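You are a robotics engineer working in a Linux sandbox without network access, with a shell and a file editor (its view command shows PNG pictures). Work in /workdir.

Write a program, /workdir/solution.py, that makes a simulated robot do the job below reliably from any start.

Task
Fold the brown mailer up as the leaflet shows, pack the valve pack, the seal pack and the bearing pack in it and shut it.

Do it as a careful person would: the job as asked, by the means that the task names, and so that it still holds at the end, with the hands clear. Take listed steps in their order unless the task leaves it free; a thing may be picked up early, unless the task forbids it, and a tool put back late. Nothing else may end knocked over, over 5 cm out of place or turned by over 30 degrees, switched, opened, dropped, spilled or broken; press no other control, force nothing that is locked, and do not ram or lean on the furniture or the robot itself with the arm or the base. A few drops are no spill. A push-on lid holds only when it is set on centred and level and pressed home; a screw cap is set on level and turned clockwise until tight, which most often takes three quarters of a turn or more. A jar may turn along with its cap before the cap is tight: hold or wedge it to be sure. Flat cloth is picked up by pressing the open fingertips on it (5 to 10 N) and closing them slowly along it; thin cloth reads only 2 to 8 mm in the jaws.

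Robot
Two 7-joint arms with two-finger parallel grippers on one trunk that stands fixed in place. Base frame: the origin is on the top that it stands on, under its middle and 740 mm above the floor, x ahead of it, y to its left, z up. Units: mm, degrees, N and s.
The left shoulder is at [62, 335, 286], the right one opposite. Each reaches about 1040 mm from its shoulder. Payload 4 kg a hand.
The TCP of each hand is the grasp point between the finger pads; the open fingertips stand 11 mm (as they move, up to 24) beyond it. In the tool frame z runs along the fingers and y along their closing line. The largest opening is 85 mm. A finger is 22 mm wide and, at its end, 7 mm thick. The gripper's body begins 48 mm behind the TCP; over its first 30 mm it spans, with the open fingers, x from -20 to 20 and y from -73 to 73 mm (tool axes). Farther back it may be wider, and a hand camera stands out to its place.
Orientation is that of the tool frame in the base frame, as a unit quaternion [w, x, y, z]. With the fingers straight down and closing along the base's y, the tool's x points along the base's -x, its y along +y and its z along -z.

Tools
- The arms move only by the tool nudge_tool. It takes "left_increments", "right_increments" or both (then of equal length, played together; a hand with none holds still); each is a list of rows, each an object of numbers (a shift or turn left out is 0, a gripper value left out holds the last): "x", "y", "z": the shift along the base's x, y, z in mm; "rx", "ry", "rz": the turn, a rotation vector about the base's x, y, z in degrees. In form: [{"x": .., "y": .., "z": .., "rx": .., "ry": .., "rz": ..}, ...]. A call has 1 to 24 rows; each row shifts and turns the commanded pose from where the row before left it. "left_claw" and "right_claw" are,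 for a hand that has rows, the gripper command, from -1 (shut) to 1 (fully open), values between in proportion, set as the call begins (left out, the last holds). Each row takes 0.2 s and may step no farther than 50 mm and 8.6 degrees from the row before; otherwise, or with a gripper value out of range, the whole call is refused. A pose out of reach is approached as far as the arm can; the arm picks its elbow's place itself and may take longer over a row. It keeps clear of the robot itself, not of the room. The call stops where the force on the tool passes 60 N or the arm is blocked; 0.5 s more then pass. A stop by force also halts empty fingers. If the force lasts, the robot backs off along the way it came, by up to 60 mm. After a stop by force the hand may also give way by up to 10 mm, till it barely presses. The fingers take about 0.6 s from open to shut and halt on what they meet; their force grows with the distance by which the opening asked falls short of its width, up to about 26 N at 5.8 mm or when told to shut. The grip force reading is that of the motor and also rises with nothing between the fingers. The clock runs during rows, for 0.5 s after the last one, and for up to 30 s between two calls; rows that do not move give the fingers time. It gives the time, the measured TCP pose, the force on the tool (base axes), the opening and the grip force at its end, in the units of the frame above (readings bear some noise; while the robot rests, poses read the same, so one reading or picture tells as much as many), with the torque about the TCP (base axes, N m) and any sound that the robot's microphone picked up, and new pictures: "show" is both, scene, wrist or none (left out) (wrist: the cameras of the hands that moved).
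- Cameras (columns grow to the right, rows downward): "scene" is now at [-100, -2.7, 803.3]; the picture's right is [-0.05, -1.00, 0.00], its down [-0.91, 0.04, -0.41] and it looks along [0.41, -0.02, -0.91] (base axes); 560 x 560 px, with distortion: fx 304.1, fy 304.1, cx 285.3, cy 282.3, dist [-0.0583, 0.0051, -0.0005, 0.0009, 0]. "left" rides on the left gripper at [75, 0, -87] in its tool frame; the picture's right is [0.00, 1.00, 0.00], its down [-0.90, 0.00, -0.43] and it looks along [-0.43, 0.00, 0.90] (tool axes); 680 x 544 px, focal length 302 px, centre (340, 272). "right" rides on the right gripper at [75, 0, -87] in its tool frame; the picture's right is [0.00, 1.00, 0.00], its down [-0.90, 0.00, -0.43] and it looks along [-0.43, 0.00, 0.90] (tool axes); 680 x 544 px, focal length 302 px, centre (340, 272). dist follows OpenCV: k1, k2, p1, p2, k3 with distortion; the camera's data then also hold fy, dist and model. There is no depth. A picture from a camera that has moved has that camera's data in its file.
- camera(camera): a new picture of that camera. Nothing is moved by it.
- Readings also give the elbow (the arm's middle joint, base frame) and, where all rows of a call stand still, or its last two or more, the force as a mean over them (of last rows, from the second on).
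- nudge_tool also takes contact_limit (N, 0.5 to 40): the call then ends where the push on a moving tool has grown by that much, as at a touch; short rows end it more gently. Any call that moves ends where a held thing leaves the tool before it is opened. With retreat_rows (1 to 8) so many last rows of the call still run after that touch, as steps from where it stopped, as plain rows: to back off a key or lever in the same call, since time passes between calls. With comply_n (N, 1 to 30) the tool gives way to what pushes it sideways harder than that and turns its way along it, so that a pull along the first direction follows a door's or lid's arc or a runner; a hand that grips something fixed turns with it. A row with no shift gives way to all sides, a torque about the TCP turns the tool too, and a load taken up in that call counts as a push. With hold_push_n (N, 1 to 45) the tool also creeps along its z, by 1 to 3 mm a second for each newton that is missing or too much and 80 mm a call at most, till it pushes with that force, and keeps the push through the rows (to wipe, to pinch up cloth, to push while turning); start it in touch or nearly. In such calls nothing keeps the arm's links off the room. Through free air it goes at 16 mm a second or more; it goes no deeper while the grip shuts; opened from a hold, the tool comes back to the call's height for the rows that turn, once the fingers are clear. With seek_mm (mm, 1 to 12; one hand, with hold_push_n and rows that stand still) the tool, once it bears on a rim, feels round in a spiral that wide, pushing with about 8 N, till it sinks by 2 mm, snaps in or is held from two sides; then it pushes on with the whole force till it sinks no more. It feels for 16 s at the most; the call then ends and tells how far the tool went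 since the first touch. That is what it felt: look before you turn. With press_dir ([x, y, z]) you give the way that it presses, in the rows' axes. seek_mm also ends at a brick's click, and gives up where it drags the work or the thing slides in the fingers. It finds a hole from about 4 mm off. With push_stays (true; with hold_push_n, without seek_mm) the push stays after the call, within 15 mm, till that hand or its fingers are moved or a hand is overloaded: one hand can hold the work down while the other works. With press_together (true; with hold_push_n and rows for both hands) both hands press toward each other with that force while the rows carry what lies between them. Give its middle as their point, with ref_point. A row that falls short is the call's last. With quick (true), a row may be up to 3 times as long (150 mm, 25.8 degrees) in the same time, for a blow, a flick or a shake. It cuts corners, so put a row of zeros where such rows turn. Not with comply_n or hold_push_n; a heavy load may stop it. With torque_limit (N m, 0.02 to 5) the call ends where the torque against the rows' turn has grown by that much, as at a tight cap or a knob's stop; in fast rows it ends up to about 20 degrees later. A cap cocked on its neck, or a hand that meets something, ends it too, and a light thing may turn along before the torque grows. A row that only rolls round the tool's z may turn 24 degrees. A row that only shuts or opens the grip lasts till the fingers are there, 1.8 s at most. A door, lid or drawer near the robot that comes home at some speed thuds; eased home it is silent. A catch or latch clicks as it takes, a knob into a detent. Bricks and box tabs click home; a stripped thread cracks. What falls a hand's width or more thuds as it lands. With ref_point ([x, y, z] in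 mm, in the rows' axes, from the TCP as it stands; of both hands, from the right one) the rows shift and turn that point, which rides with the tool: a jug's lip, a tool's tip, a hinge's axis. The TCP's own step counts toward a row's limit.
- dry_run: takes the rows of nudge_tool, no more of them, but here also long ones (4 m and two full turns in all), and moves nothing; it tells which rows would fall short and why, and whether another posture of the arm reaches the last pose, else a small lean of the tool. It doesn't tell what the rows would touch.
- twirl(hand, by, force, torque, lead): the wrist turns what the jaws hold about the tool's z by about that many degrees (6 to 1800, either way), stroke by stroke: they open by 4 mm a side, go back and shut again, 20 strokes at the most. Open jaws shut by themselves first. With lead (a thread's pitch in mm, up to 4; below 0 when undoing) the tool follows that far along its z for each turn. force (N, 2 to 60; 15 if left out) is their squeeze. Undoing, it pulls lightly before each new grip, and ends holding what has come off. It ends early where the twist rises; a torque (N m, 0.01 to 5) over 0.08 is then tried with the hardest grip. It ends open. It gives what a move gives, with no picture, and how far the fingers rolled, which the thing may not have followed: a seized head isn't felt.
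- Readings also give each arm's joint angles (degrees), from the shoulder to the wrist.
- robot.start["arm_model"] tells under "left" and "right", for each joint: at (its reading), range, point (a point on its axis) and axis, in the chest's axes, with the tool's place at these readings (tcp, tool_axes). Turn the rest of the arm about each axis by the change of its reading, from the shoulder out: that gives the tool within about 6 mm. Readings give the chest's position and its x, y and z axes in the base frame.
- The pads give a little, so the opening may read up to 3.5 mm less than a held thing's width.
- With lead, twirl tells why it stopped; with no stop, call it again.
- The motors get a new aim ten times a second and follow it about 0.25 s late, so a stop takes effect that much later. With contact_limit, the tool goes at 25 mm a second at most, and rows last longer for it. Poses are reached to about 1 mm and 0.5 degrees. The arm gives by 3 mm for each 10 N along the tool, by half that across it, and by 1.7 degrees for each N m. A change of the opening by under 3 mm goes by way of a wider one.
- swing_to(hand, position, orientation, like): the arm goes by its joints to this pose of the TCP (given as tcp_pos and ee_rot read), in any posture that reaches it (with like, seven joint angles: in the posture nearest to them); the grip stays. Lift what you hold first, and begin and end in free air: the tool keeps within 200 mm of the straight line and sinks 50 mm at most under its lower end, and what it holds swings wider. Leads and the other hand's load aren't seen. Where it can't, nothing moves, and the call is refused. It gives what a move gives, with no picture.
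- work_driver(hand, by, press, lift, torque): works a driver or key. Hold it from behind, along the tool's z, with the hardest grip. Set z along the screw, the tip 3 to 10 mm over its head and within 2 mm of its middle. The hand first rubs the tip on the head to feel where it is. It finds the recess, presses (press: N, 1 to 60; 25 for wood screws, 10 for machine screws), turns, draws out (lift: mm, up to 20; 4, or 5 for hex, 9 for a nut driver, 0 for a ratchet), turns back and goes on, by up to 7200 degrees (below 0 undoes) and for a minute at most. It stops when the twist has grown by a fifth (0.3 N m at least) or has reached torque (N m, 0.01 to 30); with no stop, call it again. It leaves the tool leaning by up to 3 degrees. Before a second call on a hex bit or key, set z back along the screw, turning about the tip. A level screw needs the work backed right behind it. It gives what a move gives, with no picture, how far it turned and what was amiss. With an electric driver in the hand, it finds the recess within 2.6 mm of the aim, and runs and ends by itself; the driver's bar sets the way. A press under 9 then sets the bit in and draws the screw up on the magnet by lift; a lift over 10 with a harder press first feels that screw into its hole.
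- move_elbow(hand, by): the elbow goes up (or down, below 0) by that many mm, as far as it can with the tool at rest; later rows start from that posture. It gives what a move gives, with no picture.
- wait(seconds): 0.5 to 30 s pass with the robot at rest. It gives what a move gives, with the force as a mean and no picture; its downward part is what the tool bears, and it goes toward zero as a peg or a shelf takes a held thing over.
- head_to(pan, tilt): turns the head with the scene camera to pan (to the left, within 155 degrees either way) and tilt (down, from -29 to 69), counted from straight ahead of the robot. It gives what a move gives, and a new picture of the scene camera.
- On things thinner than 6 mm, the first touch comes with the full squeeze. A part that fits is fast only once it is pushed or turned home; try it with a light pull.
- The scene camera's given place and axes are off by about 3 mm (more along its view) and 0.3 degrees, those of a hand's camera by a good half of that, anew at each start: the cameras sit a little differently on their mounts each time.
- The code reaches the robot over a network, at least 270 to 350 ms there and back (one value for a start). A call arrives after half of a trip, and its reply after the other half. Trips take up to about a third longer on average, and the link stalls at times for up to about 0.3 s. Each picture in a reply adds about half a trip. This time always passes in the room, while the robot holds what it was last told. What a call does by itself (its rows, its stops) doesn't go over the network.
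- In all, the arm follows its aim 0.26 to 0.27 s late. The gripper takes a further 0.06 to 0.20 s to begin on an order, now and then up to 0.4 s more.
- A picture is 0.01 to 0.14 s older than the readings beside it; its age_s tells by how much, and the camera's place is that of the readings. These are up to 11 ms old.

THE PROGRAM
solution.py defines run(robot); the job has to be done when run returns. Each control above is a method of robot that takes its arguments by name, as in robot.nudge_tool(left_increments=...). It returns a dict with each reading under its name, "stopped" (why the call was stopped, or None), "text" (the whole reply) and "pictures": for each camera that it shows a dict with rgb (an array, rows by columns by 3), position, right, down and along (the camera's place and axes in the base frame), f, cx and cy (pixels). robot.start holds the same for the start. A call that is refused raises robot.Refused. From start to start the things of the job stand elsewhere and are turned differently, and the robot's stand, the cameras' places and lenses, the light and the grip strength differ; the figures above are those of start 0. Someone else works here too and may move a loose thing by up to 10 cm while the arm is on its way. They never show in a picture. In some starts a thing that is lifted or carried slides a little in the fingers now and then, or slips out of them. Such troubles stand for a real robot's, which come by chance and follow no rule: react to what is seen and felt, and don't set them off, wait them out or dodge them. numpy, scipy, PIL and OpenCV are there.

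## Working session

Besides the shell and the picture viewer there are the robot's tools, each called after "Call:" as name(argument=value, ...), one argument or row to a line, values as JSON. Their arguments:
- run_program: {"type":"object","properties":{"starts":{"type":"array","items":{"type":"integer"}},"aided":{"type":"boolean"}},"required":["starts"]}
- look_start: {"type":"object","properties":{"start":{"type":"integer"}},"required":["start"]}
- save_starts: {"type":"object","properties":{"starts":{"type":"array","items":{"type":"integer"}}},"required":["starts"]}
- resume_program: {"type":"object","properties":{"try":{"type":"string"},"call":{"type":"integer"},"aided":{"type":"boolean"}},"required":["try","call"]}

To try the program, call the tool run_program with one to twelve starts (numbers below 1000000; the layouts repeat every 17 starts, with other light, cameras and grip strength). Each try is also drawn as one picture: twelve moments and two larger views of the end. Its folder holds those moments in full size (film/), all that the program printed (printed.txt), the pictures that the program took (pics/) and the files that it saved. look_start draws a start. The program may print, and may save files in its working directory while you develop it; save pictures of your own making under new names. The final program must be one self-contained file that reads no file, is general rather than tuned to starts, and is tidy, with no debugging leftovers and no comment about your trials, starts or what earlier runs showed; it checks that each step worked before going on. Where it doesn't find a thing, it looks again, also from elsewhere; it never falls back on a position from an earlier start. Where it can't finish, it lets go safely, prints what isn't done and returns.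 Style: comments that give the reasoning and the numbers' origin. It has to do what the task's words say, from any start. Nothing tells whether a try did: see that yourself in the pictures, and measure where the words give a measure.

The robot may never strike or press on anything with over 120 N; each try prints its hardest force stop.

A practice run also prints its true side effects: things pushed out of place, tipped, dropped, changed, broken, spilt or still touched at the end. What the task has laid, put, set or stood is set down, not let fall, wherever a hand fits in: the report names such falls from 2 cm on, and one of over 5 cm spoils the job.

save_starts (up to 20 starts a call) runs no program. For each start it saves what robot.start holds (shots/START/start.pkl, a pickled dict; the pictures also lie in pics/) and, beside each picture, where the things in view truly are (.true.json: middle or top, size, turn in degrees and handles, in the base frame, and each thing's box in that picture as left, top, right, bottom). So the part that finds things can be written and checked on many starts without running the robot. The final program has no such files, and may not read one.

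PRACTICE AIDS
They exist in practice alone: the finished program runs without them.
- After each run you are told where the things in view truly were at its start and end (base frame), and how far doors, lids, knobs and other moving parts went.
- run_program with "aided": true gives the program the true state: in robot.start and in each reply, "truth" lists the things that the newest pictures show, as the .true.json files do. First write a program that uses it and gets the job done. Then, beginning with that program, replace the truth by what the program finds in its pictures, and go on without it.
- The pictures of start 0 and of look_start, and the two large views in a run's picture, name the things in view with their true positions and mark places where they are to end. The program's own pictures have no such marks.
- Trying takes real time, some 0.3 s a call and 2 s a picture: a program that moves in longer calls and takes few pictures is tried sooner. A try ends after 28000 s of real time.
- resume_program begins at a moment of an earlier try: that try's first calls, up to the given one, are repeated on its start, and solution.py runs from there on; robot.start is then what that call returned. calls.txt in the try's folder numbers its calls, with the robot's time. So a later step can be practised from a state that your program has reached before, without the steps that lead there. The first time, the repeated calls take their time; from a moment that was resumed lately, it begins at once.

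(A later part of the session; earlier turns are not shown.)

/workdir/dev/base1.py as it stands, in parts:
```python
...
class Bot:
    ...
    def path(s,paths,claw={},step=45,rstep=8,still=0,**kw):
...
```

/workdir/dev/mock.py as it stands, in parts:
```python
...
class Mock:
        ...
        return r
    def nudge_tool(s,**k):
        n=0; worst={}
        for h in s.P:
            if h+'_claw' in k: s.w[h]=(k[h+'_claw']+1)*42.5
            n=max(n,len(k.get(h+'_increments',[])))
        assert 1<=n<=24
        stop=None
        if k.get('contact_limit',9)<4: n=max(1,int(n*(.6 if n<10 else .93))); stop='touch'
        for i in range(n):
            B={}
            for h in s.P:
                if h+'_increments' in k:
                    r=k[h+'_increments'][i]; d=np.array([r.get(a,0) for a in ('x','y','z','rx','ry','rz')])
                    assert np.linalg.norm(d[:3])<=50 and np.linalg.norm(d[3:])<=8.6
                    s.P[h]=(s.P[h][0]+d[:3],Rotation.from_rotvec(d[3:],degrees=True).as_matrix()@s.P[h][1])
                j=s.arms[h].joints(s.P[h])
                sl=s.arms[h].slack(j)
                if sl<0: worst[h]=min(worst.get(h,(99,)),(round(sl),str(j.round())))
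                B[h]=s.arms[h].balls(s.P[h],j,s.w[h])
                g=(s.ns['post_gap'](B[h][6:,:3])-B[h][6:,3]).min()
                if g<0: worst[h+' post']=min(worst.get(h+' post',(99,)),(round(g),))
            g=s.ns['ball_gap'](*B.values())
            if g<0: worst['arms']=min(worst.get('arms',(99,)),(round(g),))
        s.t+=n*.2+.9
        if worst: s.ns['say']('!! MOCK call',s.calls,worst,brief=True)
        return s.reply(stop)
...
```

```bash
cd /workdir; grep -n -A14 'carry valve' runs/067_start191/log.txt | cut -c1-200 | head -40; ls runs/066_start191/pics | grep png | tail -22 | tr '\n' ' '; echo; sed -n '335,400p' runs/066_start191/calls.txt | tr '\n' ';'; echo; ls runs/066_start197/pics | grep png | tail -75 | tr '\n' ' '; echo; sed -n '400,610p' runs/066_start197/calls.txt | sed 's/nudge_tool/n/; s/camera/c/; s/head_to/h/' | tr '\n' ';'
```

```text
259:carry valve pack berths [317 567s]
260-    [318 572s] l[75. -7.  9.] F[ 0.   0.9 -0.1] w0.0
261-    [319 578s] r[-244.  -96.  257.] F[-0.3 -0.1  0.5] w25.1 l[-125.  217.  276.] F[-0.6 -0.4 -0.1] w66.1
262-    elbow [320 579s] left 61 -> 22 1.7s tool 0.5 
263-    [321 582s] l[-200.  215.   99.] F[-0.1  0.5  0. ] w65.7
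264-  search [324 584s] 3 valve pack [ 140. -209.   18.] (85, 40, 20) true None
265-  grasp left (40,) lean(15,-0,+u)@[-0.  0.  7.] to [352. -58.  10.]
266-    [325 586s] l[-199.  212.   42.] F[ 0.3  0.4 -0.3] w65.6
267-    [326 588s] l[-199.  211.   14.] F[ 0.7  0.1 -0.4] w66.2
268-    [327 590s] l[-200.  213.    8.] F[-0.4 -0.2 -0.5] w40.2
269-    [328 591s] l[-201.  213.   90.] F[-1.2 -0.4 -1.1] w40.2
270-    [329 593s] l[-203.  212.  264.] F[-0.2 -1.1 -1.6] w40.2 left hand out of reach, approached as far as the arm can: row 5 (row 5: the arm would meet
271-    elbow [330 595s] right 42 -> 13 1.8s tool 0.3 
272-    [331 598s] l[-204.  212.  309.] F[-1.1  0.2 -0.5] w40.2 left hand out of reach, approached as far as the arm can: row 2 (row 2: the arm would meet
273-    elbow [333 601s] left 144 -> 144 2.3s tool 0.2 
--
286:carry valve pack berths [350 626s]
287-    [351 627s] l[-200.  210.   99.] F[ 0.9 -0.2  0.9] w66.1 r[-241.  -94.  266.] F[0.6 0.1 0.4] w25.1
288-  search [354 630s] 3 valve pack [ 139. -208.   18.] (85, 40, 20) true None
289-  grasp left (40,) lean(15,-0,+u)@[-0.  0.  7.] to [352. -58.  10.]
290-    [355 631s] l[-199.  215.   43.] F[ 0.7 -0.8  1.1] w66.1
291-    [356 633s] l[-197.  216.   14.] F[ 0.1 -0.2 -0.5] w66.1
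292-    [357 635s] l[-197.  217.    8.] F[-0.2  0.5  0.2] w40.3
293-    [358 637s] l[-197.  217.   92.] F[ 0.7 -0.6 -0.9] w40.3
294-    [359 640s] l[-196.  216.  330.] F[-0.6 -0.1 -0.7] w40.3 left hand out of reach, approached as far as the arm can: row 6 (row 6: the arm would meet
295-    elbow [360 641s] left 83 -> 83 1.1s tool 0.5 
296-    elbow [361 642s] left 83 -> 83 1.2s tool 0.1 
297-    elbow [361 642s] left 83 -> 83 0.0s tool 0.0 
298-    [362 645s] l[-55.   2. 337.] F[-0.2 -0.5 -0.7] w40.3
299-    elbow [363 648s] left 136 -> 25 2.7s tool 0.5 
300-    [364 650s] l[-53.  -2.  97.] F[-1.5  0.9 -0.9] w40.3
342_right.png 348_left.png 349_right.png 350_scene.png 365_left.png 366_right.png 367_scene.png 380_left.png 381_right.png 382_scene.png 395_left.png 396_right.png 397_scene.png 410_left.png 411_right.png 412_scene.png 425_left.png 426_right.png 427_scene.png 440_left.png 441_right.png 442_scene.png 
335 575.0 s nudge_tool;336 576.5 s nudge_tool;337 578.4 s nudge_tool;338 579.8 s move_elbow;339 581.5 s move_elbow;340 582.6 s nudge_tool;341 583.7 s nudge_tool;342 585.6 s nudge_tool;343 586.6 s nudge_tool;344 590.4 s nudge_tool;345 592.3 s nudge_tool;346 594.0 s nudge_tool;347 594.4 s camera;348 594.8 s camera;349 596.3 s head_to;350 597.9 s nudge_tool;351 599.9 s nudge_tool;352 602.0 s nudge_tool;353 603.5 s nudge_tool;354 605.6 s nudge_tool;355 606.8 s nudge_tool;356 607.9 s nudge_tool;357 610.0 s nudge_tool;358 611.0 s nudge_tool;359 615.0 s nudge_tool;360 616.8 s nudge_tool;361 618.0 s nudge_tool;362 618.4 s camera;363 618.9 s camera;364 620.3 s head_to;365 621.8 s nudge_tool;366 623.8 s nudge_tool;367 626.0 s nudge_tool;368 627.4 s nudge_tool;369 629.5 s nudge_tool;370 630.6 s nudge_tool;371 631.8 s nudge_tool;372 633.7 s nudge_tool;373 634.7 s nudge_tool;374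 638.4 s nudge_tool;375 640.3 s nudge_tool;376 642.0 s nudge_tool;377 642.4 s camera;378 642.9 s camera;379 644.3 s head_to;380 645.8 s nudge_tool;381 647.9 s nudge_tool;382 649.5 s nudge_tool;383 651.1 s nudge_tool;384 653.0 s nudge_tool;385 654.1 s nudge_tool;386 655.2 s nudge_tool;387 657.3 s nudge_tool;388 658.4 s nudge_tool;389 662.2 s nudge_tool;390 664.0 s nudge_tool;391 665.8 s nudge_tool;392 666.1 s camera;393 666.6 s camera;394 668.0 s head_to;395 669.5 s nudge_tool;396 671.5 s nudge_tool;397 673.2 s nudge_tool;398 674.6 s nudge_tool;399 676.8 s nudge_tool;400 677.9 s nudge_tool;
546_scene.png 547_left.png 548_right.png 549_scene.png 550_left.png 551_right.png 553_scene.png 554_left.png 555_right.png 556_scene.png 557_left.png 558_right.png 560_scene.png 561_left.png 562_right.png 563_scene.png 564_left.png 565_right.png 567_scene.png 568_left.png 569_right.png 570_scene.png 571_left.png 572_right.png 574_scene.png 575_left.png 576_right.png 577_scene.png 578_left.png 579_right.png 581_scene.png 582_left.png 583_right.png 584_scene.png 585_left.png 586_right.png 588_scene.png 589_left.png 590_right.png 591_scene.png 592_left.png 593_right.png 595_scene.png 596_left.png 597_right.png 598_scene.png 599_left.png 600_right.png 602_scene.png 603_left.png 604_right.png 605_scene.png 606_left.png 607_right.png 609_scene.png 610_left.png 611_right.png 612_scene.png 613_left.png 614_right.png 616_scene.png 617_left.png 618_right.png 619_scene.png 620_left.png 621_right.png 623_scene.png 624_left.png 625_right.png 626_scene.png 627_left.png 628_right.png 630_scene.png 631_left.png 632_right.png 
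400 813.3 s h;401 813.9 s c;402 814.4 s c;403 816.5 s n;404 818.4 s n;405 820.3 s n;406 821.6 s h;407 822.2 s c;408 822.7 s c;409 825.2 s n;410 826.5 s n;411 828.3 s n;412 829.8 s n;413 831.4 s n;414 835.1 s n;415 836.2 s n;416 837.5 s h;417 838.1 s c;418 838.6 s c;419 841.1 s n;420 846.8 s n;421 848.9 s swing_to;422 853.5 s n;423 854.9 s h;424 855.4 s c;425 855.9 s c;426 858.0 s n;427 859.9 s n;428 861.8 s n;429 863.1 s h;430 863.6 s c;431 864.2 s c;432 866.2 s n;433 867.9 s n;434 871.7 s n;435 873.2 s n;436 874.7 s n;437 876.1 s h;438 876.7 s c;439 877.3 s c;440 879.9 s n;441 882.0 s n;442 883.3 s move_elbow;443 884.9 s n;444 886.3 s move_elbow;445 888.0 s n;446 893.7 s n;447 899.0 s n;448 900.6 s move_elbow;449 902.0 s h;450 902.5 s c;451 903.1 s c;452 905.9 s n;453 907.5 s n;454 909.1 s n;455 910.7 s n;456 912.6 s n;457 914.0 s h;458 914.6 s c;459 915.1 s c;460 918.3 s n;461 921.5 s n;462 924.1 s n;463 925.7 s n;464 927.3 s n;465 928.9 s n;466 930.2 s n;467 931.6 s h;468 932.1 s c;469 932.7 s c;470 939.0 s n;471 941.9 s n;472 943.6 s n;473 945.1 s h;474 945.6 s c;475 946.2 s c;476 949.2 s n;477 950.7 s n;478 953.2 s n;479 954.7 s n;480 956.2 s h;481 956.8 s c;482 957.3 s c;483 966.1 s n;484 967.7 s swing_to;485 969.0 s h;486 969.6 s c;487 970.2 s c;488 972.5 s n;489 974.1 s n;490 975.9 s n;491 977.5 s n;492 980.1 s n;493 981.4 s h;494 982.0 s c;495 982.5 s c;496 988.4 s n;497 990.9 s n;498 992.5 s n;499 994.1 s n;500 995.7 s n;501 997.0 s n;502 998.4 s h;503 998.9 s c;504 999.5 s c;505 1009.4 s n;506 1010.9 s h;507 1011.4 s c;508 1012.0 s c;509 1017.3 s n;510 1018.8 s n;511 1020.7 s n;512 1022.2 s n;513 1023.6 s h;514 1024.2 s c;515 1024.7 s c;516 1032.0 s h;517 1032.6 s c;518 1033.1 s c;519 1042.2 s n;520 1043.6 s h;521 1044.2 s c;522 1044.7 s c;523 1052.4 s h;524 1053.0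 s c;525 1053.6 s c;526 1061.8 s n;527 1063.2 s h;528 1063.8 s c;529 1064.4 s c;530 1072.2 s h;531 1072.8 s c;532 1073.3 s c;533 1080.9 s n;534 1082.3 s h;535 1082.8 s c;536 1083.4 s c;537 1092.1 s h;538 1092.6 s c;539 1093.2 s c;540 1101.3 s n;541 1102.7 s h;542 1103.3 s c;543 1103.9 s c;544 1112.7 s h;545 1113.3 s c;546 1113.8 s c;547 1121.7 s n;548 1123.0 s h;549 1123.7 s c;550 1124.3 s c;551 1132.5 s h;552 1133.1 s c;553 1133.7 s c;554 1141.6 s n;555 1143.0 s h;556 1143.5 s c;557 1144.1 s c;558 1153.1 s h;559 1153.7 s c;560 1154.2 s c;561 1161.9 s n;562 1163.3 s h;563 1163.8 s c;564 1164.4 s c;565 1171.8 s h;566 1172.3 s c;567 1172.9 s c;568 1180.7 s n;569 1182.1 s h;570 1182.6 s c;571 1183.2 s c;572 1190.3 s h;573 1190.8 s c;574 1191.4 s c;575 1201.0 s n;576 1202.4 s h;577 1202.9 s c;578 1203.5 s c;579 1213.1 s h;580 1213.7 s c;581 1214.3 s c;582 1223.7 s n;583 1225.0 s h;584 1225.6 s c;585 1226.3 s c;586 1233.8 s h;587 1234.4 s c;588 1235.0 s c;589 1242.6 s n;590 1244.0 s h;591 1244.5 s c;592 1245.1 s c;593 1253.0 s h;594 1253.6 s c;595 1254.1 s c;596 1261.3 s n;597 1262.7 s h;598 1263.2 s c;599 1263.8 s c;600 1271.7 s h;601 1272.2 s c;602 1272.8 s c;603 1280.1 s n;604 1281.5 s h;605 1282.0 s c;606 1282.6 s c;607 1290.1 s n;
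```

```bash
cd /workdir; cat dev/scene.py; grep -n -A32 'def grasps' dev/plans.py; grep -n -B2 -A22 'def stroke' dev/rig.py; grep -n -A48 'def play' dev/rig.py
```

```text
# --------------------------------------------------------------- the scene

# A pack counts as found from SURE on. A fit is poor if more than STRAY of its outline shows no card;
# the finished box is smaller, and its shaded inside shows little colour.
SURE, STRAY = 0.5, 0.06
# Degrees by which a fold may be off: of a panel that was just worked on, and of one that is locked in.
MOVED, LOCKED = 15.0, 1.5
# The same in mm for the place: of a mailer that was held or left alone, and of one that has slid.
STAYED, SLID = 1.5, 6.0


def is_good(fit):
    return fit.stray < STRAY * (1 + fit.box.rolled()) and fit.edges > 60


def preferred(views, fit, other):
    """The fit that was expected, unless the other takes in a tenth more card, or some more and fits clearly more edges."""
    own, gain = agreement(views, fit.box), agreement(views, other.box) - agreement(views, fit.box)
    return other if gain > 0.1 * abs(own) or gain > 0 and other.edges > 1.15 * fit.edges else fit


class Scene:
    """What is known of the room, the mailer and the packs that lie about, and the looks that keep it true."""

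    def __init__(self, rig):
        self.rig, self.eyes = rig, Eyes(rig)
        self.room, self.box, self.packs = None, None, {}
        # box is the mailer as expected, seen the mailer at the last look that fitted well.
        self.seen, self.in_doubt, self.doubts = None, False, {}

    def cloud(self, without=None):
        """Points on all that a hand could brush."""
        return np.vstack([self.box.to_base(self.box.points()), *(pack.points() for name, pack in self.packs.items() if name != without)])

    def head_view(self, pan, tilt=60):
        return self.eyes.view("scene", self.rig.turn_head(pan, tilt))

    def head_to(self, point):
        """The head turns about an axis 160 mm behind the origin, 800 mm up."""
        x, y = point[0] + 160, point[1]
        return self.head_view(np.degrees(np.arctan2(y, x)), min(np.degrees(np.arctan2(800, np.hypot(x, y) - 60)), 68))

    def panorama(self):
        return [self.head_view(pan) for pan in (-125, -60, 125, 60, 0)]

    def survey(self):
        rig, eyes = self.rig, self.eyes
        views = [eyes.view(camera, rig.robot.start["pictures"][camera]) for camera in CAMERA_NAMES]
        for hand in HANDS:
            rig.take_posture(hand, 25)
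        for _ in range(2):
            views += self.panorama()
            table = find_table([view for view in views if view.camera == "scene"])
            self.box = table and find_blank(views, table)
            if self.box:
                break
            # The arms may hide it: they go straight up, and all cameras look again.
            rig.play({hand: [shifted(rig.aim[hand], 120 * W)] for hand in HANDS})
            views += [eyes.view(hand) for hand in HANDS]
        else:
            raise Trouble("the mailer is not in sight")
        eyes.learn_colours(views, self.box)
        fit = eyes.fit(views, self.box, {}, 8)
        eyes.adopt(fit)
        self.box = self.seen = fit.box
        self.room = Room([view for view in views if view.camera == "scene"], table, self.box)
        rig.obstacles.append(lambda points: self.room.gap(points))
        # From where they wait, the arms hide other parts of the table.
        self.park()
        views += [self.head_to(foot) for foot, *_ in self.room.leaflets if foot[0] > 0] + [eyes.view(hand) for hand in HANDS]
        self.room = Room([view for view in views if view.camera == "scene"], table, self.box)
        self.find_packs(PACK_SIZES, itertools.chain([views], self.tour()))

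    def park(self, hands=HANDS):
        return self.rig.go({hand: pose for hand in hands if (pose := self.rig.parked(hand))}, self.cloud())

    def expect(self, folds, doubt=MOVED):
        """Take these creases to be folded about so till the next look. Those that were never bent stay flat."""
        self.box = self.box.folded(folds)
        self.doubts |= {name: doubt for name, angle in folds.items() if angle}

    def look(self):
        """Find the mailer's place and folds anew, starting from what is expected."""
        eyes = self.eyes
        views = [self.head_to(self.box.origin), *map(eyes.view, HANDS)]
        fit = preferred(views, *(self.fitted(views, self.box, far) for far in (STAYED, SLID)))
        if is_good(fit) and fit.edges > 150 and not any(self.box.folds[ear] for ear in EARS):
            eyes.adopt(fit)
        guesses = self.other_guesses(views)
        while not is_good(fit) and (guess := next(guesses, None)):
            fit = preferred(views, fit, self.fitted(views, guess, SLID))
        # Card creeps, a panel may still lean on the finger that bent it, and what stays hidden stays in doubt.
        self.doubts |= {name: max(np.hypot(fit.spread[name], 2.5), 0.6 * doubt) for name, doubt in self.doubts.items()
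                        if doubt > LOCKED and fit.spread[name] < 3.3}
        self.doubts = {name: doubt for name, doubt in self.doubts.items() if name not in EARS}
        self.box, self.in_doubt = fit.box, not is_good(fit)
        self.seen = self.seen if self.in_doubt else self.box
        return self.box

    def other_guesses(self, views):
        """The last step may have come to nothing, the mailer may have slid, or someone may have moved it."""
        earlier = [self.seen] * (self.seen is not self.box)
        yield from earlier
        yield climbed(views, self.box)
        if not any(self.seen.folds.values()) and (blank := find_blank(views, self.room.table)):
            yield blank.folded(self.box.folds)
        for box in [self.box, *earlier]:
            yield climbed(views, sought(views, box))

    def fitted(self, views, guess, far):
        """The better of two fits: from the guess, and from the folds that a sweep of each doubtful panel finds."""
        other = guess
        for name in PANELS:
            if self.doubts.get(name, 0) > MOVED / 2:
                found = swept(views, other, name)
                # From 45 degrees on an ear is seen against other card; then the way it was folded tells more than its outline.
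                if name not in EARS or found.folds[name] < 45:
                    other = found
        guesses = [guess, other][:1 + (max(abs(other.folds[name] - guess.folds[name]) for name in PANELS) > 10)]
        loose = {name: min(doubt, 4) if name in EARS else doubt for name, doubt in self.doubts.items()}
        fits = [self.eyes.fit(views, box, loose, far) for box in guesses]
        return max(fits, key=lambda fit: agreement(views, fit.box))

    def tour(self):
        """Views from ever new places: each hand looks into the box, if that stands, and down all round its arm's foot."""
        places = [(hand, self.rig.overhead(hand, bearing, 380, 240)) for bearing in (0, 65, -50, 130) for hand in HANDS]
        if self.box.rolled():
            inside = [(hand, self.box.place(((0, -28, 140), frame(-W, side)))) for hand in HANDS for side in (U, -U, -V)]
            places.insert(0, max(inside, key=lambda item: self.rig.survey(item[0], stack(item[1:]), 85)[0][0]))
        for hand, pose in places:
            # The open lid stands 250 mm high.
            while min(hand_and_jaws_gap(pose, 85, self.cloud())) < 12:
                pose = shifted(pose, 25 * W)
            with contextlib.suppress(Slip):
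                if self.rig.go({hand: pose}, self.cloud()):
                    yield [self.eyes.view(hand), self.head_to(pose[0])]

    def search(self, name, last=None):
        """A pack, looked for from where the hands are and then from elsewhere; it may have been moved or have tumbled."""
        rig = self.rig
        near = last[:2] if last else min((rig.pose(hand)[0] for hand in HANDS), key=lambda place: place[2])
        views = [*map(self.eyes.view, HANDS), self.head_to(near)]
        pack, odds = fit_pack(views, name, [last[:2]], self.room.open, self.box, last.size != PACK_SIZES[name]) if last else (None, 0)
        # A poor sight will do if it bears out the last one.
        if pack and (odds > SURE or np.hypot(pack.x - last.x, pack.y - last.y) < 8 and abs(wrap(2 * (pack.yaw - last.yaw))) < 20):
            self.packs[name] = pack
        else:
            self.find_packs([name], itertools.chain([views], self.tour()), tumbled=True)
        return self.packs.get(name)

    def rule_out(self, name):
        """What no arm can get to may be something else that looks like the pack, so that spot is searched no more."""
        self.room.open &= ~grown(painted([self.packs.pop(name).footprint()]), 3)

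    def find_packs(self, names, looks, tumbled=False):
        """Go on looking till each of these packs has been seen well; failing that, the best sight of it counts."""
        sure = dict.fromkeys(names, 0)
        for name in names:
            self.packs.pop(name, None)
        for views in looks:
            seeds = pack_seeds(views, self.room.open)
            for name in [name for name in names if sure[name] < SURE]:
                pack, odds = fit_pack(views, name, seeds, self.room.open, self.box, tumbled)
                if pack and odds > sure[name]:
                    self.packs[name], sure[name] = pack, odds
            if min(sure.values()) >= SURE:
                return
514:def grasps(pack):
515-    """Ways to grip a pack across its width, or lengthwise if it is short, as poses in its own frame."""
516-    length, width, height = pack.size
517-    plans = []
518-    for (across, spin), tilt, camera in itertools.product(((width, 0), (length, 90)), (0, 15, -15, 30, -30, 45, -45), (U, -U)):
519-        axes = turn(W, spin) @ turn(V, tilt) @ frame(-W, camera)
520-        pose = put((0, 0, max(height - 11, 1 + PAD_X * sin(abs(tilt)))), axes, reach(across) * W)
521-        if across < 65:
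522-            plans.append(Plan([pose], min(across + 26, 85), abs(tilt) / 3 + spin / 30, jaws=(across,)))
523-    return plans
524-
525-
526-def within(outer, pose):
527-    """A pose that is given in the frame of another, in the base frame."""
528-    return outer[0] + outer[1] @ pose[0], outer[1] @ pose[1]
106-        return self.play({hand: poses}, None if grip is None else {hand: grip}, **options)
107-
108:    def stroke(self, hand, poses, grip=None, rest=0, **options):
109-        """A move that nothing should stop. It pauses to lift an elbow that would stray to within 35 mm of the room."""
110-        while poses:
111-            elbows, planned, _ = self.foresee(hand, poses)
112-            close = (self.clearance(elbows) < 35) & (np.linalg.norm(elbows - planned, axis=1) > 45)
113-            count = max(1, np.argmax([*close[1:], True]))
114-            now, poses = poses[:count], poses[count:]
115-            if why := self.move(hand, now, grip, rest=0 if poses else rest, **options):
116-                raise Slip(why)
117-            if poses:
118-                self.raise_elbow(hand, 35)
119-
120-    def settle(self, hand):
121-        """In free air the reading can be trusted: the next rows then make up for what the arm is off by."""
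122-        self.aim[hand] = self.pose(hand)
123-
124-    def press(self, hand, newtons, way, shift=0):
125-        """Press this way, and keep pressing while the other hand works."""
126-        self.move(hand, [shifted(self.aim[hand], shift)], rest=4, hold_push_n=newtons, push_stays=True, press_dir=way.tolist())
127-        self.pressing.add(hand)
128-
129-    def brace(self, hand, newtons, way, against=0):
130-        """An arm that presses also pushes sideways, by up to 17 N. Shift it, at 1.5 N a mm, till it only leans against this push."""
77:    def play(self, paths, grip=None, step=45.0, swivel=8.0, rest=0, **options):
78-        """Run the hands through their poses side by side. Tells what stopped them, if anything did."""
79-        hands = list(paths)
80-        rows, at = [], {h: self.aim[h] for h in hands}
81-        for k in range(max(map(len, paths.values()))):
82-            goal = {h: paths[h][min(k, len(paths[h]) - 1)] for h in hands}
83-            n = int(max(1, *np.ceil([np.divide(gap(at[h], goal[h]), (step, swivel)).max() - 1e-6 for h in hands])))
84-            rows += [{h: between(at[h], goal[h], t / n) for h in hands} for t in range(1, n + 1)]
85-            at = goal
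86-        rows += rows[-1:] * rest
87-        self.opening.update(grip or {})
88-        self.pressing -= set(hands)
89-        claws = {h + "_claw": float(np.clip(mm / 42.5 - 1, -1, 1)) for h, mm in (grip or {}).items()}
90-        while rows:
91-            steps = {h: increments([self.aim[h]] + [row[h] for row in rows[:24]]) for h in hands}
92-            self.reply = self.robot.nudge_tool(**{h + "_increments": steps[h] for h in hands}, **claws, **options)
93-            self.clicks += self.reply["text"].count("click")
94-            why = self.reply["stopped"] or "out of reach" * ("out of reach" in self.reply["text"])
95-            self.aim.update({h: self.commanded(h) if why or "hold_push_n" in options else rows[:24][-1][h] for h in hands})
96-            # Card that slips from between open fingers also counts as a held thing that is lost.
97-            if "left the tool" in why and not self.gripping & set(hands):
98-                done = int(re.search(r"row (\d+)", why)[1])
99-                return self.play({h: [row[h] for row in rows[done:] or rows[-1:]] for h in hands}, **options)
100-            if why:
101-                return why
102-            del rows[:24]
103-        return ""
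104-
105-    def move(self, hand, poses, grip=None, **options):
106-        return self.play({hand: poses}, None if grip is None else {hand: grip}, **options)
107-
108-    def stroke(self, hand, poses, grip=None, rest=0, **options):
109-        """A move that nothing should stop. It pauses to lift an elbow that would stray to within 35 mm of the room."""
110-        while poses:
111-            elbows, planned, _ = self.foresee(hand, poses)
112-            close = (self.clearance(elbows) < 35) & (np.linalg.norm(elbows - planned, axis=1) > 45)
113-            count = max(1, np.argmax([*close[1:], True]))
114-            now, poses = poses[:count], poses[count:]
115-            if why := self.move(hand, now, grip, rest=0 if poses else rest, **options):
116-                raise Slip(why)
117-            if poses:
118-                self.raise_elbow(hand, 35)
119-
120-    def settle(self, hand):
121-        """In free air the reading can be trusted: the next rows then make up for what the arm is off by."""
122-        self.aim[hand] = self.pose(hand)
123-
124-    def press(self, hand, newtons, way, shift=0):
125-        """Press this way, and keep pressing while the other hand works."""
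```

```bash
cd /workdir; sed -n '270,305p' runs/067_start191/log.txt | cut -c1-260; sed -n '130,442p' dev/rig.py
```

```text
    [329 593s] l[-203.  212.  264.] F[-0.2 -1.1 -1.6] w40.2 left hand out of reach, approached as far as the arm can: row 5 (row 5: the arm would meet
    elbow [330 595s] right 42 -> 13 1.8s tool 0.3 
    [331 598s] l[-204.  212.  309.] F[-1.1  0.2 -0.5] w40.2 left hand out of reach, approached as far as the arm can: row 2 (row 2: the arm would meet
    elbow [333 601s] left 144 -> 144 2.3s tool 0.2 
    elbow [335 603s] left 144 -> 144 2.2s tool 0.1 
    elbow [337 605s] left 144 -> 144 2.4s tool 0.0 
    [338 606s] l[-204.  212.  309.] F[ 0.1 -0.9  0.1] w40.2 left hand out of reach, approached as far as the arm can: row 1 (row 1: the arm would meet
    elbow [340 608s] left 144 -> 144 2.3s tool 0.0 
    elbow [342 611s] left 144 -> 144 2.3s tool 0.0 
    elbow [344 613s] left 144 -> 144 2.2s tool 0.1 
    [345 614s] l[-216.  216.  238.] F[0.4 0.6 1.2] w40.2
    elbow [346 617s] left 154 -> 29 2.7s tool 0.5 
    [347 619s] l[-203.  216.   94.] F[-0.6 -0.2 -0.8] w40.2
    [348 620s] l[-200.  214.   74.] F[ 0.6 -0.7  0. ] w40.2
    [349 624s] l[-198.  214.    8.] F[ 0.1 -0.3  0. ] w40.2 stopped in row 15 (left hand): the force on the tool changed by as much as was asked; the commanded pose now l
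    [350 626s] l[-198.  205.   94.] F[ 0.6 -0.2  0.6] w49.9
carry valve pack berths [350 626s]
    [351 627s] l[-200.  210.   99.] F[ 0.9 -0.2  0.9] w66.1 r[-241.  -94.  266.] F[0.6 0.1 0.4] w25.1
  search [354 630s] 3 valve pack [ 139. -208.   18.] (85, 40, 20) true None
  grasp left (40,) lean(15,-0,+u)@[-0.  0.  7.] to [352. -58.  10.]
    [355 631s] l[-199.  215.   43.] F[ 0.7 -0.8  1.1] w66.1
    [356 633s] l[-197.  216.   14.] F[ 0.1 -0.2 -0.5] w66.1
    [357 635s] l[-197.  217.    8.] F[-0.2  0.5  0.2] w40.3
    [358 637s] l[-197.  217.   92.] F[ 0.7 -0.6 -0.9] w40.3
    [359 640s] l[-196.  216.  330.] F[-0.6 -0.1 -0.7] w40.3 left hand out of reach, approached as far as the arm can: row 6 (row 6: the arm would meet
    elbow [360 641s] left 83 -> 83 1.1s tool 0.5 
    elbow [361 642s] left 83 -> 83 1.2s tool 0.1 
    elbow [361 642s] left 83 -> 83 0.0s tool 0.0 
    [362 645s] l[-55.   2. 337.] F[-0.2 -0.5 -0.7] w40.3
    elbow [363 648s] left 136 -> 25 2.7s tool 0.5 
    [364 650s] l[-53.  -2.  97.] F[-1.5  0.9 -0.9] w40.3
  look[367 652s] (347,-1,92) shift 1 edges 352 stray 0.027 n2 cpu 0.5 
    [368 654s] l[-55.  -2.  85.] F[-0.1  1.3 -0.7] w40.3
    [369 658s] l[-57.  -1.  17.] F[0.6 0.3 0.6] w40.3 stopped in row 16 (left hand): the force on the tool changed by as much as was asked; the commanded pose now l
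    [370 660s] l[-50.  -8. 101.] F[-0.3 -0.2 -0.5] w50.1
carry seal pack berths [370 660s]
        """An arm that presses also pushes sideways, by up to 17 N. Shift it, at 1.5 N a mm, till it only leans against this push."""
        for _ in range(2):
            wrong = (self.force(hand) + newtons * way - against) * (1, 1, 0)
            if np.linalg.norm(wrong) > 4.5:
                self.press(hand, newtons, way, wrong / 1.5)

    def lift_off(self, hand, mm=13):
        """A pressing hand is aimed 12 mm or more into the table and would drag the card along: it lifts straight up first."""
        for _ in range(3):
            self.aim[hand] = self.commanded(hand)
            self.move(hand, [shifted(self.pose(hand), mm * W)])
            if np.linalg.norm(self.force(hand)) < 3:
                break
        self.settle(hand)

    def raise_elbow(self, hand, within=60):
        """The elbow wanders as the hand moves; the plans assume it at its highest."""
        arm = self.arms[hand]
        for least in (within, 90):
            off = arm.elbow(arm.joints(self.pose(hand))) - self.reply[hand + "_elbow"]
            if np.linalg.norm(off) > least:
                with contextlib.suppress(self.robot.Refused):
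                    self.reply = self.robot.move_elbow(hand=hand, by=float(max(off[2], 0) + 25))

    def take_posture(self, hand, within, room=np.inf):
        """Swing to the posture that the plans assume, unless all joints are within so many degrees of it or the tool lacks the room."""
        arm, (place, axes), now = self.arms[hand], self.pose(hand), self.angles(hand)
        joints = arm.joints((place, axes))
        first, middle, last = (arm.chain(angles)[0][-1] for angles in np.linspace(now, joints, 3))
        if abs(wrap(joints - now)).max() > within and np.linalg.norm(middle - (first + last) / 2) < room:
            x, y, z, w = Rotation.from_matrix(axes).as_quat().tolist()
            with contextlib.suppress(self.robot.Refused):
                self.reply = self.robot.swing_to(hand=hand, position=place.tolist(), orientation=[w, x, y, z], like=joints.tolist())
                self.settle(hand)

    # -- planning

    def survey(self, hand, path, opening):
        """Room (mm) to the joint limits and the fixed things at each pose of a stacked path, and the arm's balls."""
        arm = self.arms[hand]
        q = arm.joints(path)
        room, balls = arm.slack(q), arm.balls(path, q, opening)
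        for obstacle in self.obstacles:
            room = np.minimum(room, (obstacle(balls[..., 6:, :3]) - balls[..., 6:, 3]).min(-1))
        # The hand and its camera against both arms' feet and shoulders.
        for foot in self.arms.values():
            off = balls[..., 20:, :3] - foot.shoulder
            off[..., 2] = np.maximum(off[..., 2], 0)
            room = np.minimum(room, (np.linalg.norm(off, axis=-1) - balls[..., 20:, 3] - 55).min(-1))
        return room, balls

    def margins(self, hand, path, opening, other, cloud):
        """At each pose of a stacked path: room for the arm, its gap to the other arm, two to the cloud, one to the table."""
        room, balls = self.survey(hand, path, opening)
        gaps = np.array([hand_and_jaws_gap(pose, opening, cloud) for pose in zip(*path)])
        if hand in self.laden:
            # A pack lies within 48 mm of the fingertips.
            gaps[:, 1] = cdist(path[0] + path[1] @ END, cloud).min(1) - 48
        return np.column_stack([room, ball_gap(balls, other), gaps, hand_corners(path, opening)[..., 2].min(1)])

    def free_path(self, hand, start, goal, other, cloud, opening):
        """A way that clears the card, the room and the other arm; None if none is found."""
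        arm, ends = self.arms[hand], stack([start, goal])
        at_ends = np.vstack([self.margins(hand, stack([end]), opening, other, cloud) for end in (start, goal)]) - 2.5
        if at_ends[1, 1] < -2.5:
            return None

        def free(path, tight=True):
            """How many poses in a row are clear. The two ends are given, so less is asked near them."""
            away = cdist(path[0], ends[0])[..., None]
            more = np.maximum(0.15 * (away - 45), 0.4 * (away - 10) * (0, 0, 1, 1, 0) * (not tight))
            least = np.minimum((at_ends + np.maximum(more, 0)).min(1), (10, 15, 15, 15, 35))
            return np.argmin([*(self.margins(hand, path, opening, other, cloud) >= least).all(1), False])

        @functools.cache
        def way_out(end, height):
            pose = (start, goal)[end]
            for mm in (0, 60, 140):
                out = drawn(pose, mm)
                path = refine([pose, out, shifted(out, max(0, height - out[0][2]) * W)], 15, 8)
                if free(stack(path)) == len(path):
                    return path

        def advance(a, b, tight=True):
            """The clear part of the straight way between two sets of joint angles, and whether that is all of it."""
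            line = np.linspace(a, b, 2 + int(np.abs((b - a) * JOINT_MM).sum() / 25))
            count = 0
            for k in range(0, len(line), 8):
                count += free(arm.pose(line[k:k + 8]), tight)
                if count < min(k + 8, len(line)):
                    break
            return line[:max(count, 1)], count == len(line)

        # As a person would: out, up, across and down. The arm cuts corners by some 10 mm, so tight ways come last.
        for tight, height in itertools.product((False, True), (0, 120, 160, 200, 290, 360)):
            if (up := way_out(0, height)) and (down := way_out(1, height)):
                line, whole = advance(arm.joints(up[-1]), arm.joints(down[-1]), tight)
                if whole:
                    return thin(up + list(zip(*arm.pose(line))) + down[::-1])
        line = detour(arm, *arm.joints(ends), advance)
        return None if line is None else thin([start, *zip(*arm.pose(line)), goal])

    def can_carry(self, hand, start, goal, other, cloud):
        """Whether there is a way for a hand with a pack in it while the other hand is at that pose."""
        self.laden.add(hand)
        path = self.free_path(hand, start, goal, self.survey(OTHER[hand], stack([other]), 85)[1], cloud, 60)
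        self.laden.remove(hand)
        return path is not None

    def route(self, goals, cloud, grip):
        """Moves that bring one hand or both through free air to their goals; None if there are none."""
        wide = {h: max(self.opening[h], grip.get(h, 0), round(self.width(h)) * (h in self.laden)) for h in HANDS}
        balls = lambda h, path: self.survey(h, stack(path), wide[h])[1]
        for legs in self.orders(goals):
            at, paths = {h: self.pose(h) for h in HANDS}, []
            at.update({h: shifted(at[h], 13 * W) for h, _ in legs if h in self.pressing})
            for h, goal in legs:
                path = self.free_path(h, at[h], goal, balls(OTHER[h], [at[OTHER[h]]]), cloud, wide[h])
                if path is None:
                    break
                at[h] = goal
                paths.append((h, path))
            else:
                break
        else:
            return None
        moves = []
        while paths:
            (a, one), *paths = paths
            moves.append({a: one[1:]})
            if paths and paths[0][0] != a:
                b, two = paths[0]
                first, second = balls(a, one), balls(b, two)
                # Start the second arm as early as it stays clear of the first.
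                for wait in range(0, len(one), 2):
                    if all(ball_gap(first[min(k, len(one) - 1)], second[min(k - wait, len(two) - 1)]) > 15
                           for k in range(wait + 1, len(one) + 1)):
                        moves[-1][b] = (two[:1] * wait + two)[1:]
                        del paths[0]
                        break
        return moves

    def clearance(self, elbows):
        """From the room to an elbow's housing, which is 65 mm round."""
        return np.min([obstacle(elbows) for obstacle in self.obstacles], 0) - 65

    def leeway(self, elbows):
        """How far an elbow may stray from these places, with 35 mm to spare."""
        return np.clip(self.clearance(elbows) - 35, 35, 80)

    def foresee(self, hand, path):
        """Now and at each pose ahead: where the elbow will be, where the plans assume it, and the wrist's bend."""
        arm, poses = self.arms[hand], [self.aim[hand], *path]
        readings = arm.drift(self.angles(hand), increments(poses))
        return np.array([arm.chain(angles)[0][3] for angles in readings]), arm.elbow(arm.joints(stack(poses))), abs(readings[:, 5])

    def leg(self, hand, path):
        """How many of these poses the arm can take before its elbow strays too far or its wrist is nearly straight."""
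        elbows, planned, bend = self.foresee(hand, path[:24])
        stray = np.linalg.norm(elbows - planned, axis=1)
        fine = (stray < np.maximum(self.leeway(planned), stray[0] + 20)) & (bend > 8) & (np.cumsum(bend < NEARLY_STRAIGHT - 10) < 5)
        return 24 if fine[1:].all() else max(1, np.argmin(fine[1:]))

    def astride(self, hand, path, cloud):
        """How many of these poses the hand needs to get its fingers 12 mm clear; closing sooner, they could take card along."""
        gaps = (hand_and_jaws_gap(pose, self.opening[hand], cloud)[1] for pose in [self.aim[hand], *path])
        return next((k for k, mm in enumerate(gaps) if mm > 12), len(path))

    def mend_posture(self, hand):
        """Lifting the elbow keeps the tool still but stops some 50 mm short, which a nearly straight wrist cannot afford.

        A swing is exact, but may go round the other arm if that is close."""
        balls = [self.survey(h, stack([self.pose(h)]), self.opening[h])[1] for h in HANDS]
        swing = self.arms[hand].joints(self.pose(hand))[5] < NEARLY_STRAIGHT and ball_gap(*balls)[0] > 50
        if swing:
            self.take_posture(hand, 10, 6)
        self.raise_elbow(hand, 0.6 * self.leeway(self.joint_places(hand)[3:4])[0])
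        if swing:
            self.take_posture(hand, 10, 8)
        if self.pose(hand)[0][2] > 250 and not self.laden:
            self.take_posture(hand, 90)

    def check_empty(self, hand):
        """Fingers that have had time to close and still stand wider than they were told to have caught something."""
        caught = lambda: hand not in self.gripping and self.width(hand) > self.opening[hand] + 2
        if caught():
            self.wait(1.5)
        if caught():
            self.move(hand, [self.pose(hand)] * 2, min(self.width(hand) + 30, 85))
            raise Slip("the fingers caught something on their way")

    def follow(self, moves, cloud, grip):
        """False if the robot itself ended the way early, as it does when an elbow has strayed toward the other arm."""
        for paths in moves:
            for h in paths:
                if h in self.pressing:
                    self.lift_off(h)
                self.raise_elbow(h, 100)
            ahead = paths
            while ahead:
                waits = {h: self.astride(h, path, cloud) for h, path in ahead.items() if grip.get(h, 85) < self.opening[h]}
                count = min(min(self.leg(h, path), waits.get(h) or 24) for h, path in ahead.items())
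                jaws = {h: mm for h, mm in grip.items() if h in ahead and not waits.get(h)}
                stopped = self.play({h: path[:count] for h, path in ahead.items()}, jaws)
                for h in ahead:
                    self.check_empty(h)
                    self.mend_posture(h)
                if re.search("force|blocked|left the tool", stopped):
                    raise Slip(stopped)
                if stopped:
                    return False
                ahead = {h: path[count:] for h, path in ahead.items() if path[count:]}
            for h in paths:
                if grip.get(h, 85) < self.opening[h]:
                    self.move(h, [self.aim[h]], grip[h])
                self.settle(h)
        return True

    def right_wrist(self, hand, cloud):
        """A wrist that has passed through straight is bent the other way and soon meets its stops.

        The hand goes up to where it can swing back, and straight up at first, as that turns the wrist least."""
        place, axes = self.pose(hand)
        for high in ((place * (1, 1, 0) + 290 * W, axes), self.parked(hand)):
            if high and self.angles(hand)[5] < 0:
                self.follow(self.route({hand: high}, cloud, {}) or [], cloud, {})

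    def go(self, goals, cloud, grip=None):
        """Route and follow. False if there is no way."""
        for _ in range(3):
            for hand in set(goals) - self.gripping:
                self.right_wrist(hand, cloud)
            moves = self.route(goals, cloud, grip or {})
            if moves is None:
                return False
            if self.follow(moves, cloud, grip or {}):
                return True
            for hand in set(HANDS) - self.pressing - (self.gripping - self.laden):
                self.raise_elbow(hand, 25)
        return False

    def orders(self, goals):
        """Orders in which the hands can go: directly, or with one of them drawn back first."""
        yield from itertools.permutations(goals.items())
        for h in HANDS:
            if (h not in self.pressing | self.gripping or h in goals) and (aside := self.parked(h)):
                rest = [(o, pose) for o, pose in goals.items() if o != h]
                yield [(h, aside), *rest, *([(h, goals[h])] if h in goals else [])]

    def overhead(self, hand, bearing, far=400, height=290):
        """Pointing down, the camera outermost; the bearing counts from its own shoulder, away from the other arm.

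        Any nearer, the upper arm would stand upright, and there the arm may change its posture."""
        shoulder = self.arms[hand].shoulder
        out = heading(bearing * np.sign(shoulder[1]))
        return shoulder * (1, 1, 0) + far * out + height * W, frame(-W, out)

    def parked(self, hand, busy=None):
        return next(self.asides(hand, busy), None)

    def asides(self, hand, busy):
        """Poses high up and out of the way of the room and of the balls that the other arm will fill."""
        arm = self.arms[hand]
        for bearing in (-13, 20, 50, -40, 80, 120):
            joints = arm.joints(self.overhead(hand, bearing))
            joints[6] = np.clip(arm.joints(self.aim[hand])[6], -100, 100)
            room, balls = self.survey(hand, arm.pose(joints[None]), 85)
            if room[0] > 10 and (busy is None or ball_gap(balls, busy)[0] > 20):
                yield arm.pose(joints)


def detour(arm, start, goal, advance):
    """Joint angles round what is in the way: random trees grow from both ends till they meet, then corners are cut."""
    dice = np.random.default_rng(0)
    trees = [[[start]], [[goal]]]

    def grow(tree, aim):
        way = min(tree, key=lambda way: np.abs((way[-1] - aim) * JOINT_MM).sum())
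        line, whole = advance(way[-1], aim)
        if len(line) > 1:
            tree.append(way + [line[-1]])
        return way + [line[-1]], whole

    for k in range(300):
        own, far = trees[k % 2], trees[1 - k % 2]
        place, axes = arm.pose(own[dice.integers(len(own))][-1])
        swivel = Rotation.from_rotvec(dice.normal(0, dice.uniform(0, 0.4), 3)).as_matrix()
        place = place + dice.normal(0, 110, 3) + max(300 - place[2], 0) * W * dice.uniform(0, 1.2)
        count = len(own)
        out, _ = grow(own, arm.joints((place, swivel @ axes)))
        if len(own) == count:
            continue
        back, whole = grow(far, out[-1])
        if whole:
            corners = (out + back[::-1])[::1 if k % 2 == 0 else -1]
            lines = []
            while len(corners) > 1:
                n = next((n for n in range(len(corners) - 1, 1, -1) if advance(corners[0], corners[n])[1]), 1)
                lines.append(np.linspace(corners[0], corners[n], 30))
                corners = corners[n:]
            return np.vstack(lines)


def thin(path):
    """Drop poses from a fine path so that the rest are about one full row apart."""
    out, last = [path[0]], 0
    for k in range(1, len(path) - 1):
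        shift, angle = gap(out[-1], path[k + 1])
        extra = sum(gap(a, b)[0] for a, b in zip(path[last:k + 1], path[last + 1:])) - shift
        if shift > 45 or angle > 8 or extra > 3:
            out.append(path[k])
            last = k
    return out + [path[-1]]
```

```bash
cd /workdir; python3 - <<'E'
from PIL import Image, ImageDraw
import glob,os
fs=sorted(glob.glob('runs/066_start197/pics/*_scene.png'))
fs=[f for f in fs if 370<=int(os.path.basename(f)[:3])<=550]
print(len(fs),[os.path.basename(f)[:3] for f in fs])
W=Image.new('RGB',(6*260,5*230))
for k,f in enumerate(fs[:30]):
    im=Image.open(f).crop((170,170,400,373)).resize((260,230),Image.LANCZOS); ImageDraw.Draw(im).text((3,3),os.path.basename(f)[:3],fill='red'); W.paste(im,(k%6*260,k//6*230))
W.save('/tmp/a.png')
E
grep -n -A62 '^def rolling' dev/plans.py; grep -n -A40 '^def ear_holds\|^def upright_holds' dev/plans.py | head -80
```

```text
25 ['377', '383', '391', '403', '409', '417', '426', '432', '442', '449', '455', '463', '475', '483', '493', '499', '506', '511', '519', '528', '532', '539', '542', '546', '549']
451:def rolling(box, s):
452-    """The first side that is rolled locks both long walls upright; till then the other hand keeps them so."""
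453-    if not box.rolled():
454-        holding = ear_holds(box, -s)
455-    else:
456-        holding = side_holds(s, [box.folded(side_folds(s, 90, a)) for a in (90, 135)])
457-    locked = UPRIGHT | {ear: 90 for ear in EARS if ear[1] == s} | side_folds(s, 90, 180)
458-    return Step(rolls(box.folded({"back": 92}), s), holding, locked)
459-
460-
461-def wing_folding(box, s):
462-    return Step(wing_sweeps(box, s), tuck_holds(box), {("wing", s): 86})
463-
464-
465-def tuck_folding(box):
466-    """The hand that bends the tuck flap draws the lid back meanwhile, to have room to turn."""
467-    tucks, lids = (*range(10, 111, 10), 90, 70, 55), (*np.linspace(-2, -22, 11), -18, -14, -10)
468-    states = [box.folded({"tuck": max(tuck, box.folds["tuck"]), "lid": lid}) for tuck, lid in zip(tucks, lids)]
469-    return Step(grips([box, *states], "tuck", (0, 20, -20, 40, -40, 55, -55)), rim_holds(), {"tuck": 55, "lid": -5})
470-
471-
472-def lid_lowering(box, down=82, rest=45):
473-    """At 82 degrees the wings are in and the tuck flap is just over the front wall."""
474-    return Step(lid_pushes(box, down, rest), rim_holds(), {"lid": with_lid(box, rest).folds["lid"]})
475-
476-
477-def shutting(box):
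478-    return Step(shuttings(box), rim_holds(), {"lid": with_lid(box, 91).folds["lid"], "tuck": 88})
479-
480-
481-def rehearsal():
482-    """The steps that are done at the work place, each with the mailer as it should be before it."""
483-    box = Mailer(0, 0, 0, {"front": 58, "back": 69})
484-    for step, *part in [(overfolding,), *((ear_folding, ear) for ear in EARS),
485-                        (prising_up, ("inner", 1)), (outer_lifting, 1), (prising_up, ("inner", -1)), (outer_lifting, -1),
486-                        (rolling, 1), (rolling, -1), (wing_folding, 1), (wing_folding, -1), (tuck_folding,), (lid_lowering,), (shutting,)]:
487-        step = step(box, *part)
488-        yield box, step
489-        box = box.folded(step.folds)
490-
491-
492-# ------------------------------------------------------- moving the packs
493-# Pack frame: origin under its middle, x along it, z up.
494-
495-# Place along the box and the hand's lean there. The knuckles are wider than the
496-# room beside the side walls, so the outer two packs are set down on their inner
497-# edge; the narrowest goes between them last.
498-BERTHS = {"valve pack": (-58, 20), "seal pack": (57, -20), "bearing pack": (-1, 0)}
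499-
500-
501-def berth(box, name, width):
502-    """The pose of a pack as it touches the box's floor."""
503-    u, tilt = BERTHS[name]
504-    edge = np.sign(tilt) * width / 2 * U
505-    return box.place((edge - turn(V, tilt) @ edge + (u, -3, CARD), turn(V, tilt) @ turn(W, 90)))
506-
507-
508-def stowed(pack, box):
509-    """Whether a pack lies in the box, clear of where the wings and the tuck flap go down."""
510-    u, v, _ = box.from_base(pack.corners()).T
511-    return abs(u).max() < 90 and -54 < v.min() and v.max() < 70
512-
513-
203:def ear_holds(box, s):
204-    """Both long walls drawn upright and the box held down, by two fingertips on the top edges of this side's ears.
205-
206-    The ears stand 5 mm too high for the roll while the walls lean out, and
207-    friction locks them there. They are also carried inward, so that the press
208-    falls inside the floor's edge and the box cannot tip; past 100 degrees they would slip
209-    back under the fingers. The roll may shove the box 4 mm this way, so the fingers stand that far outside."""
210-    goal = {"front": 93, "back": 93, ("front ear", s): 100, ("back ear", s): 100}
211-    plans = []
212-    for out, camera in itertools.product((0, -10, 10), (U, -U)):
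213-        poses, jaws = [], []
214-        for share, press in ((0, -13), (0, 5), (0.35, 5), (0.7, 5), (0.95, 5)):
215-            state = box.folded({n: box.folds[n] + share * (a - box.folds[n]) for n, a in goal.items()})
216-            front, back = (state.on((n, s), (s * 151, k * 120, HINGE_W)) for n, k in (("front ear", -1), ("back ear", 1)))
217-            jaws.append(min(back[1] - front[1] - PAD_T, 85))
218-            tips = (front + back) / 2 + (abs(front - back)[2] / 2 - press) * W + 4 * s * U
219-            poses.append(put(tips, lean(s * out, 0, camera), reach(jaws[-1]) * W))
220-        if clears(poses[:1], jaws[0], [box.points(without=[("front ear", s), ("back ear", s)])], 0):
221-            plans.append(Plan(poses, jaws[0], abs(out) / 6, jaws=jaws, newtons=11, folds=goal))
222-    return plans
223-
224-
225-ROLL_JAWS = (44.0, 30.0, 18.0, 9.3)
226-# Shares of the way at which an inner wall is bent in, and then half the angle between it and the outer wall.
227-BENDING, CLOSING = (0, 0.25, 0.5, 0.7, 0.87), (45, 38, 32, 27, 24, 22)
228-
229-
230-def rolls(box, s):
231-    """An inner wall rolled over: the upper finger bends it in, then the jaws slide down over both walls and close.
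232-
233-    While it bends the wall, the finger keeps to one spot, 35 mm from the crease, and follows the
234-    way that the two creases take by themselves; sliding, it would drag the box along.
235-    The hand ends leaning along the wall, so that the edge of its palm can press the wall's top."""
236-    outer, roll = box.folds["outer", s], box.folds["top", s] + box.folds["inner", s]
237-    way = [(outer - 8, roll - 12), *((outer + share * (90 - outer), roll + share ** 1.8 * (92 - roll)) for share in BENDING)]
238-    lid = box.points(without=[n for n in PANELS if n not in ("lid", "tuck", ("wing", s))])
239-    wide, plans = ROLL_JAWS[0], []
240-    for first, last in itertools.product((-8, -16, -28), (-36, -40)):
241-        def astride(jaws, half, back):
242-            """Both fingertips on the V of the upright outer wall and the inner wall."""
243-            leg = (jaws / 2 - 3.15 - HINGE_W * cos(half)) / sin(half) if half else 50
```

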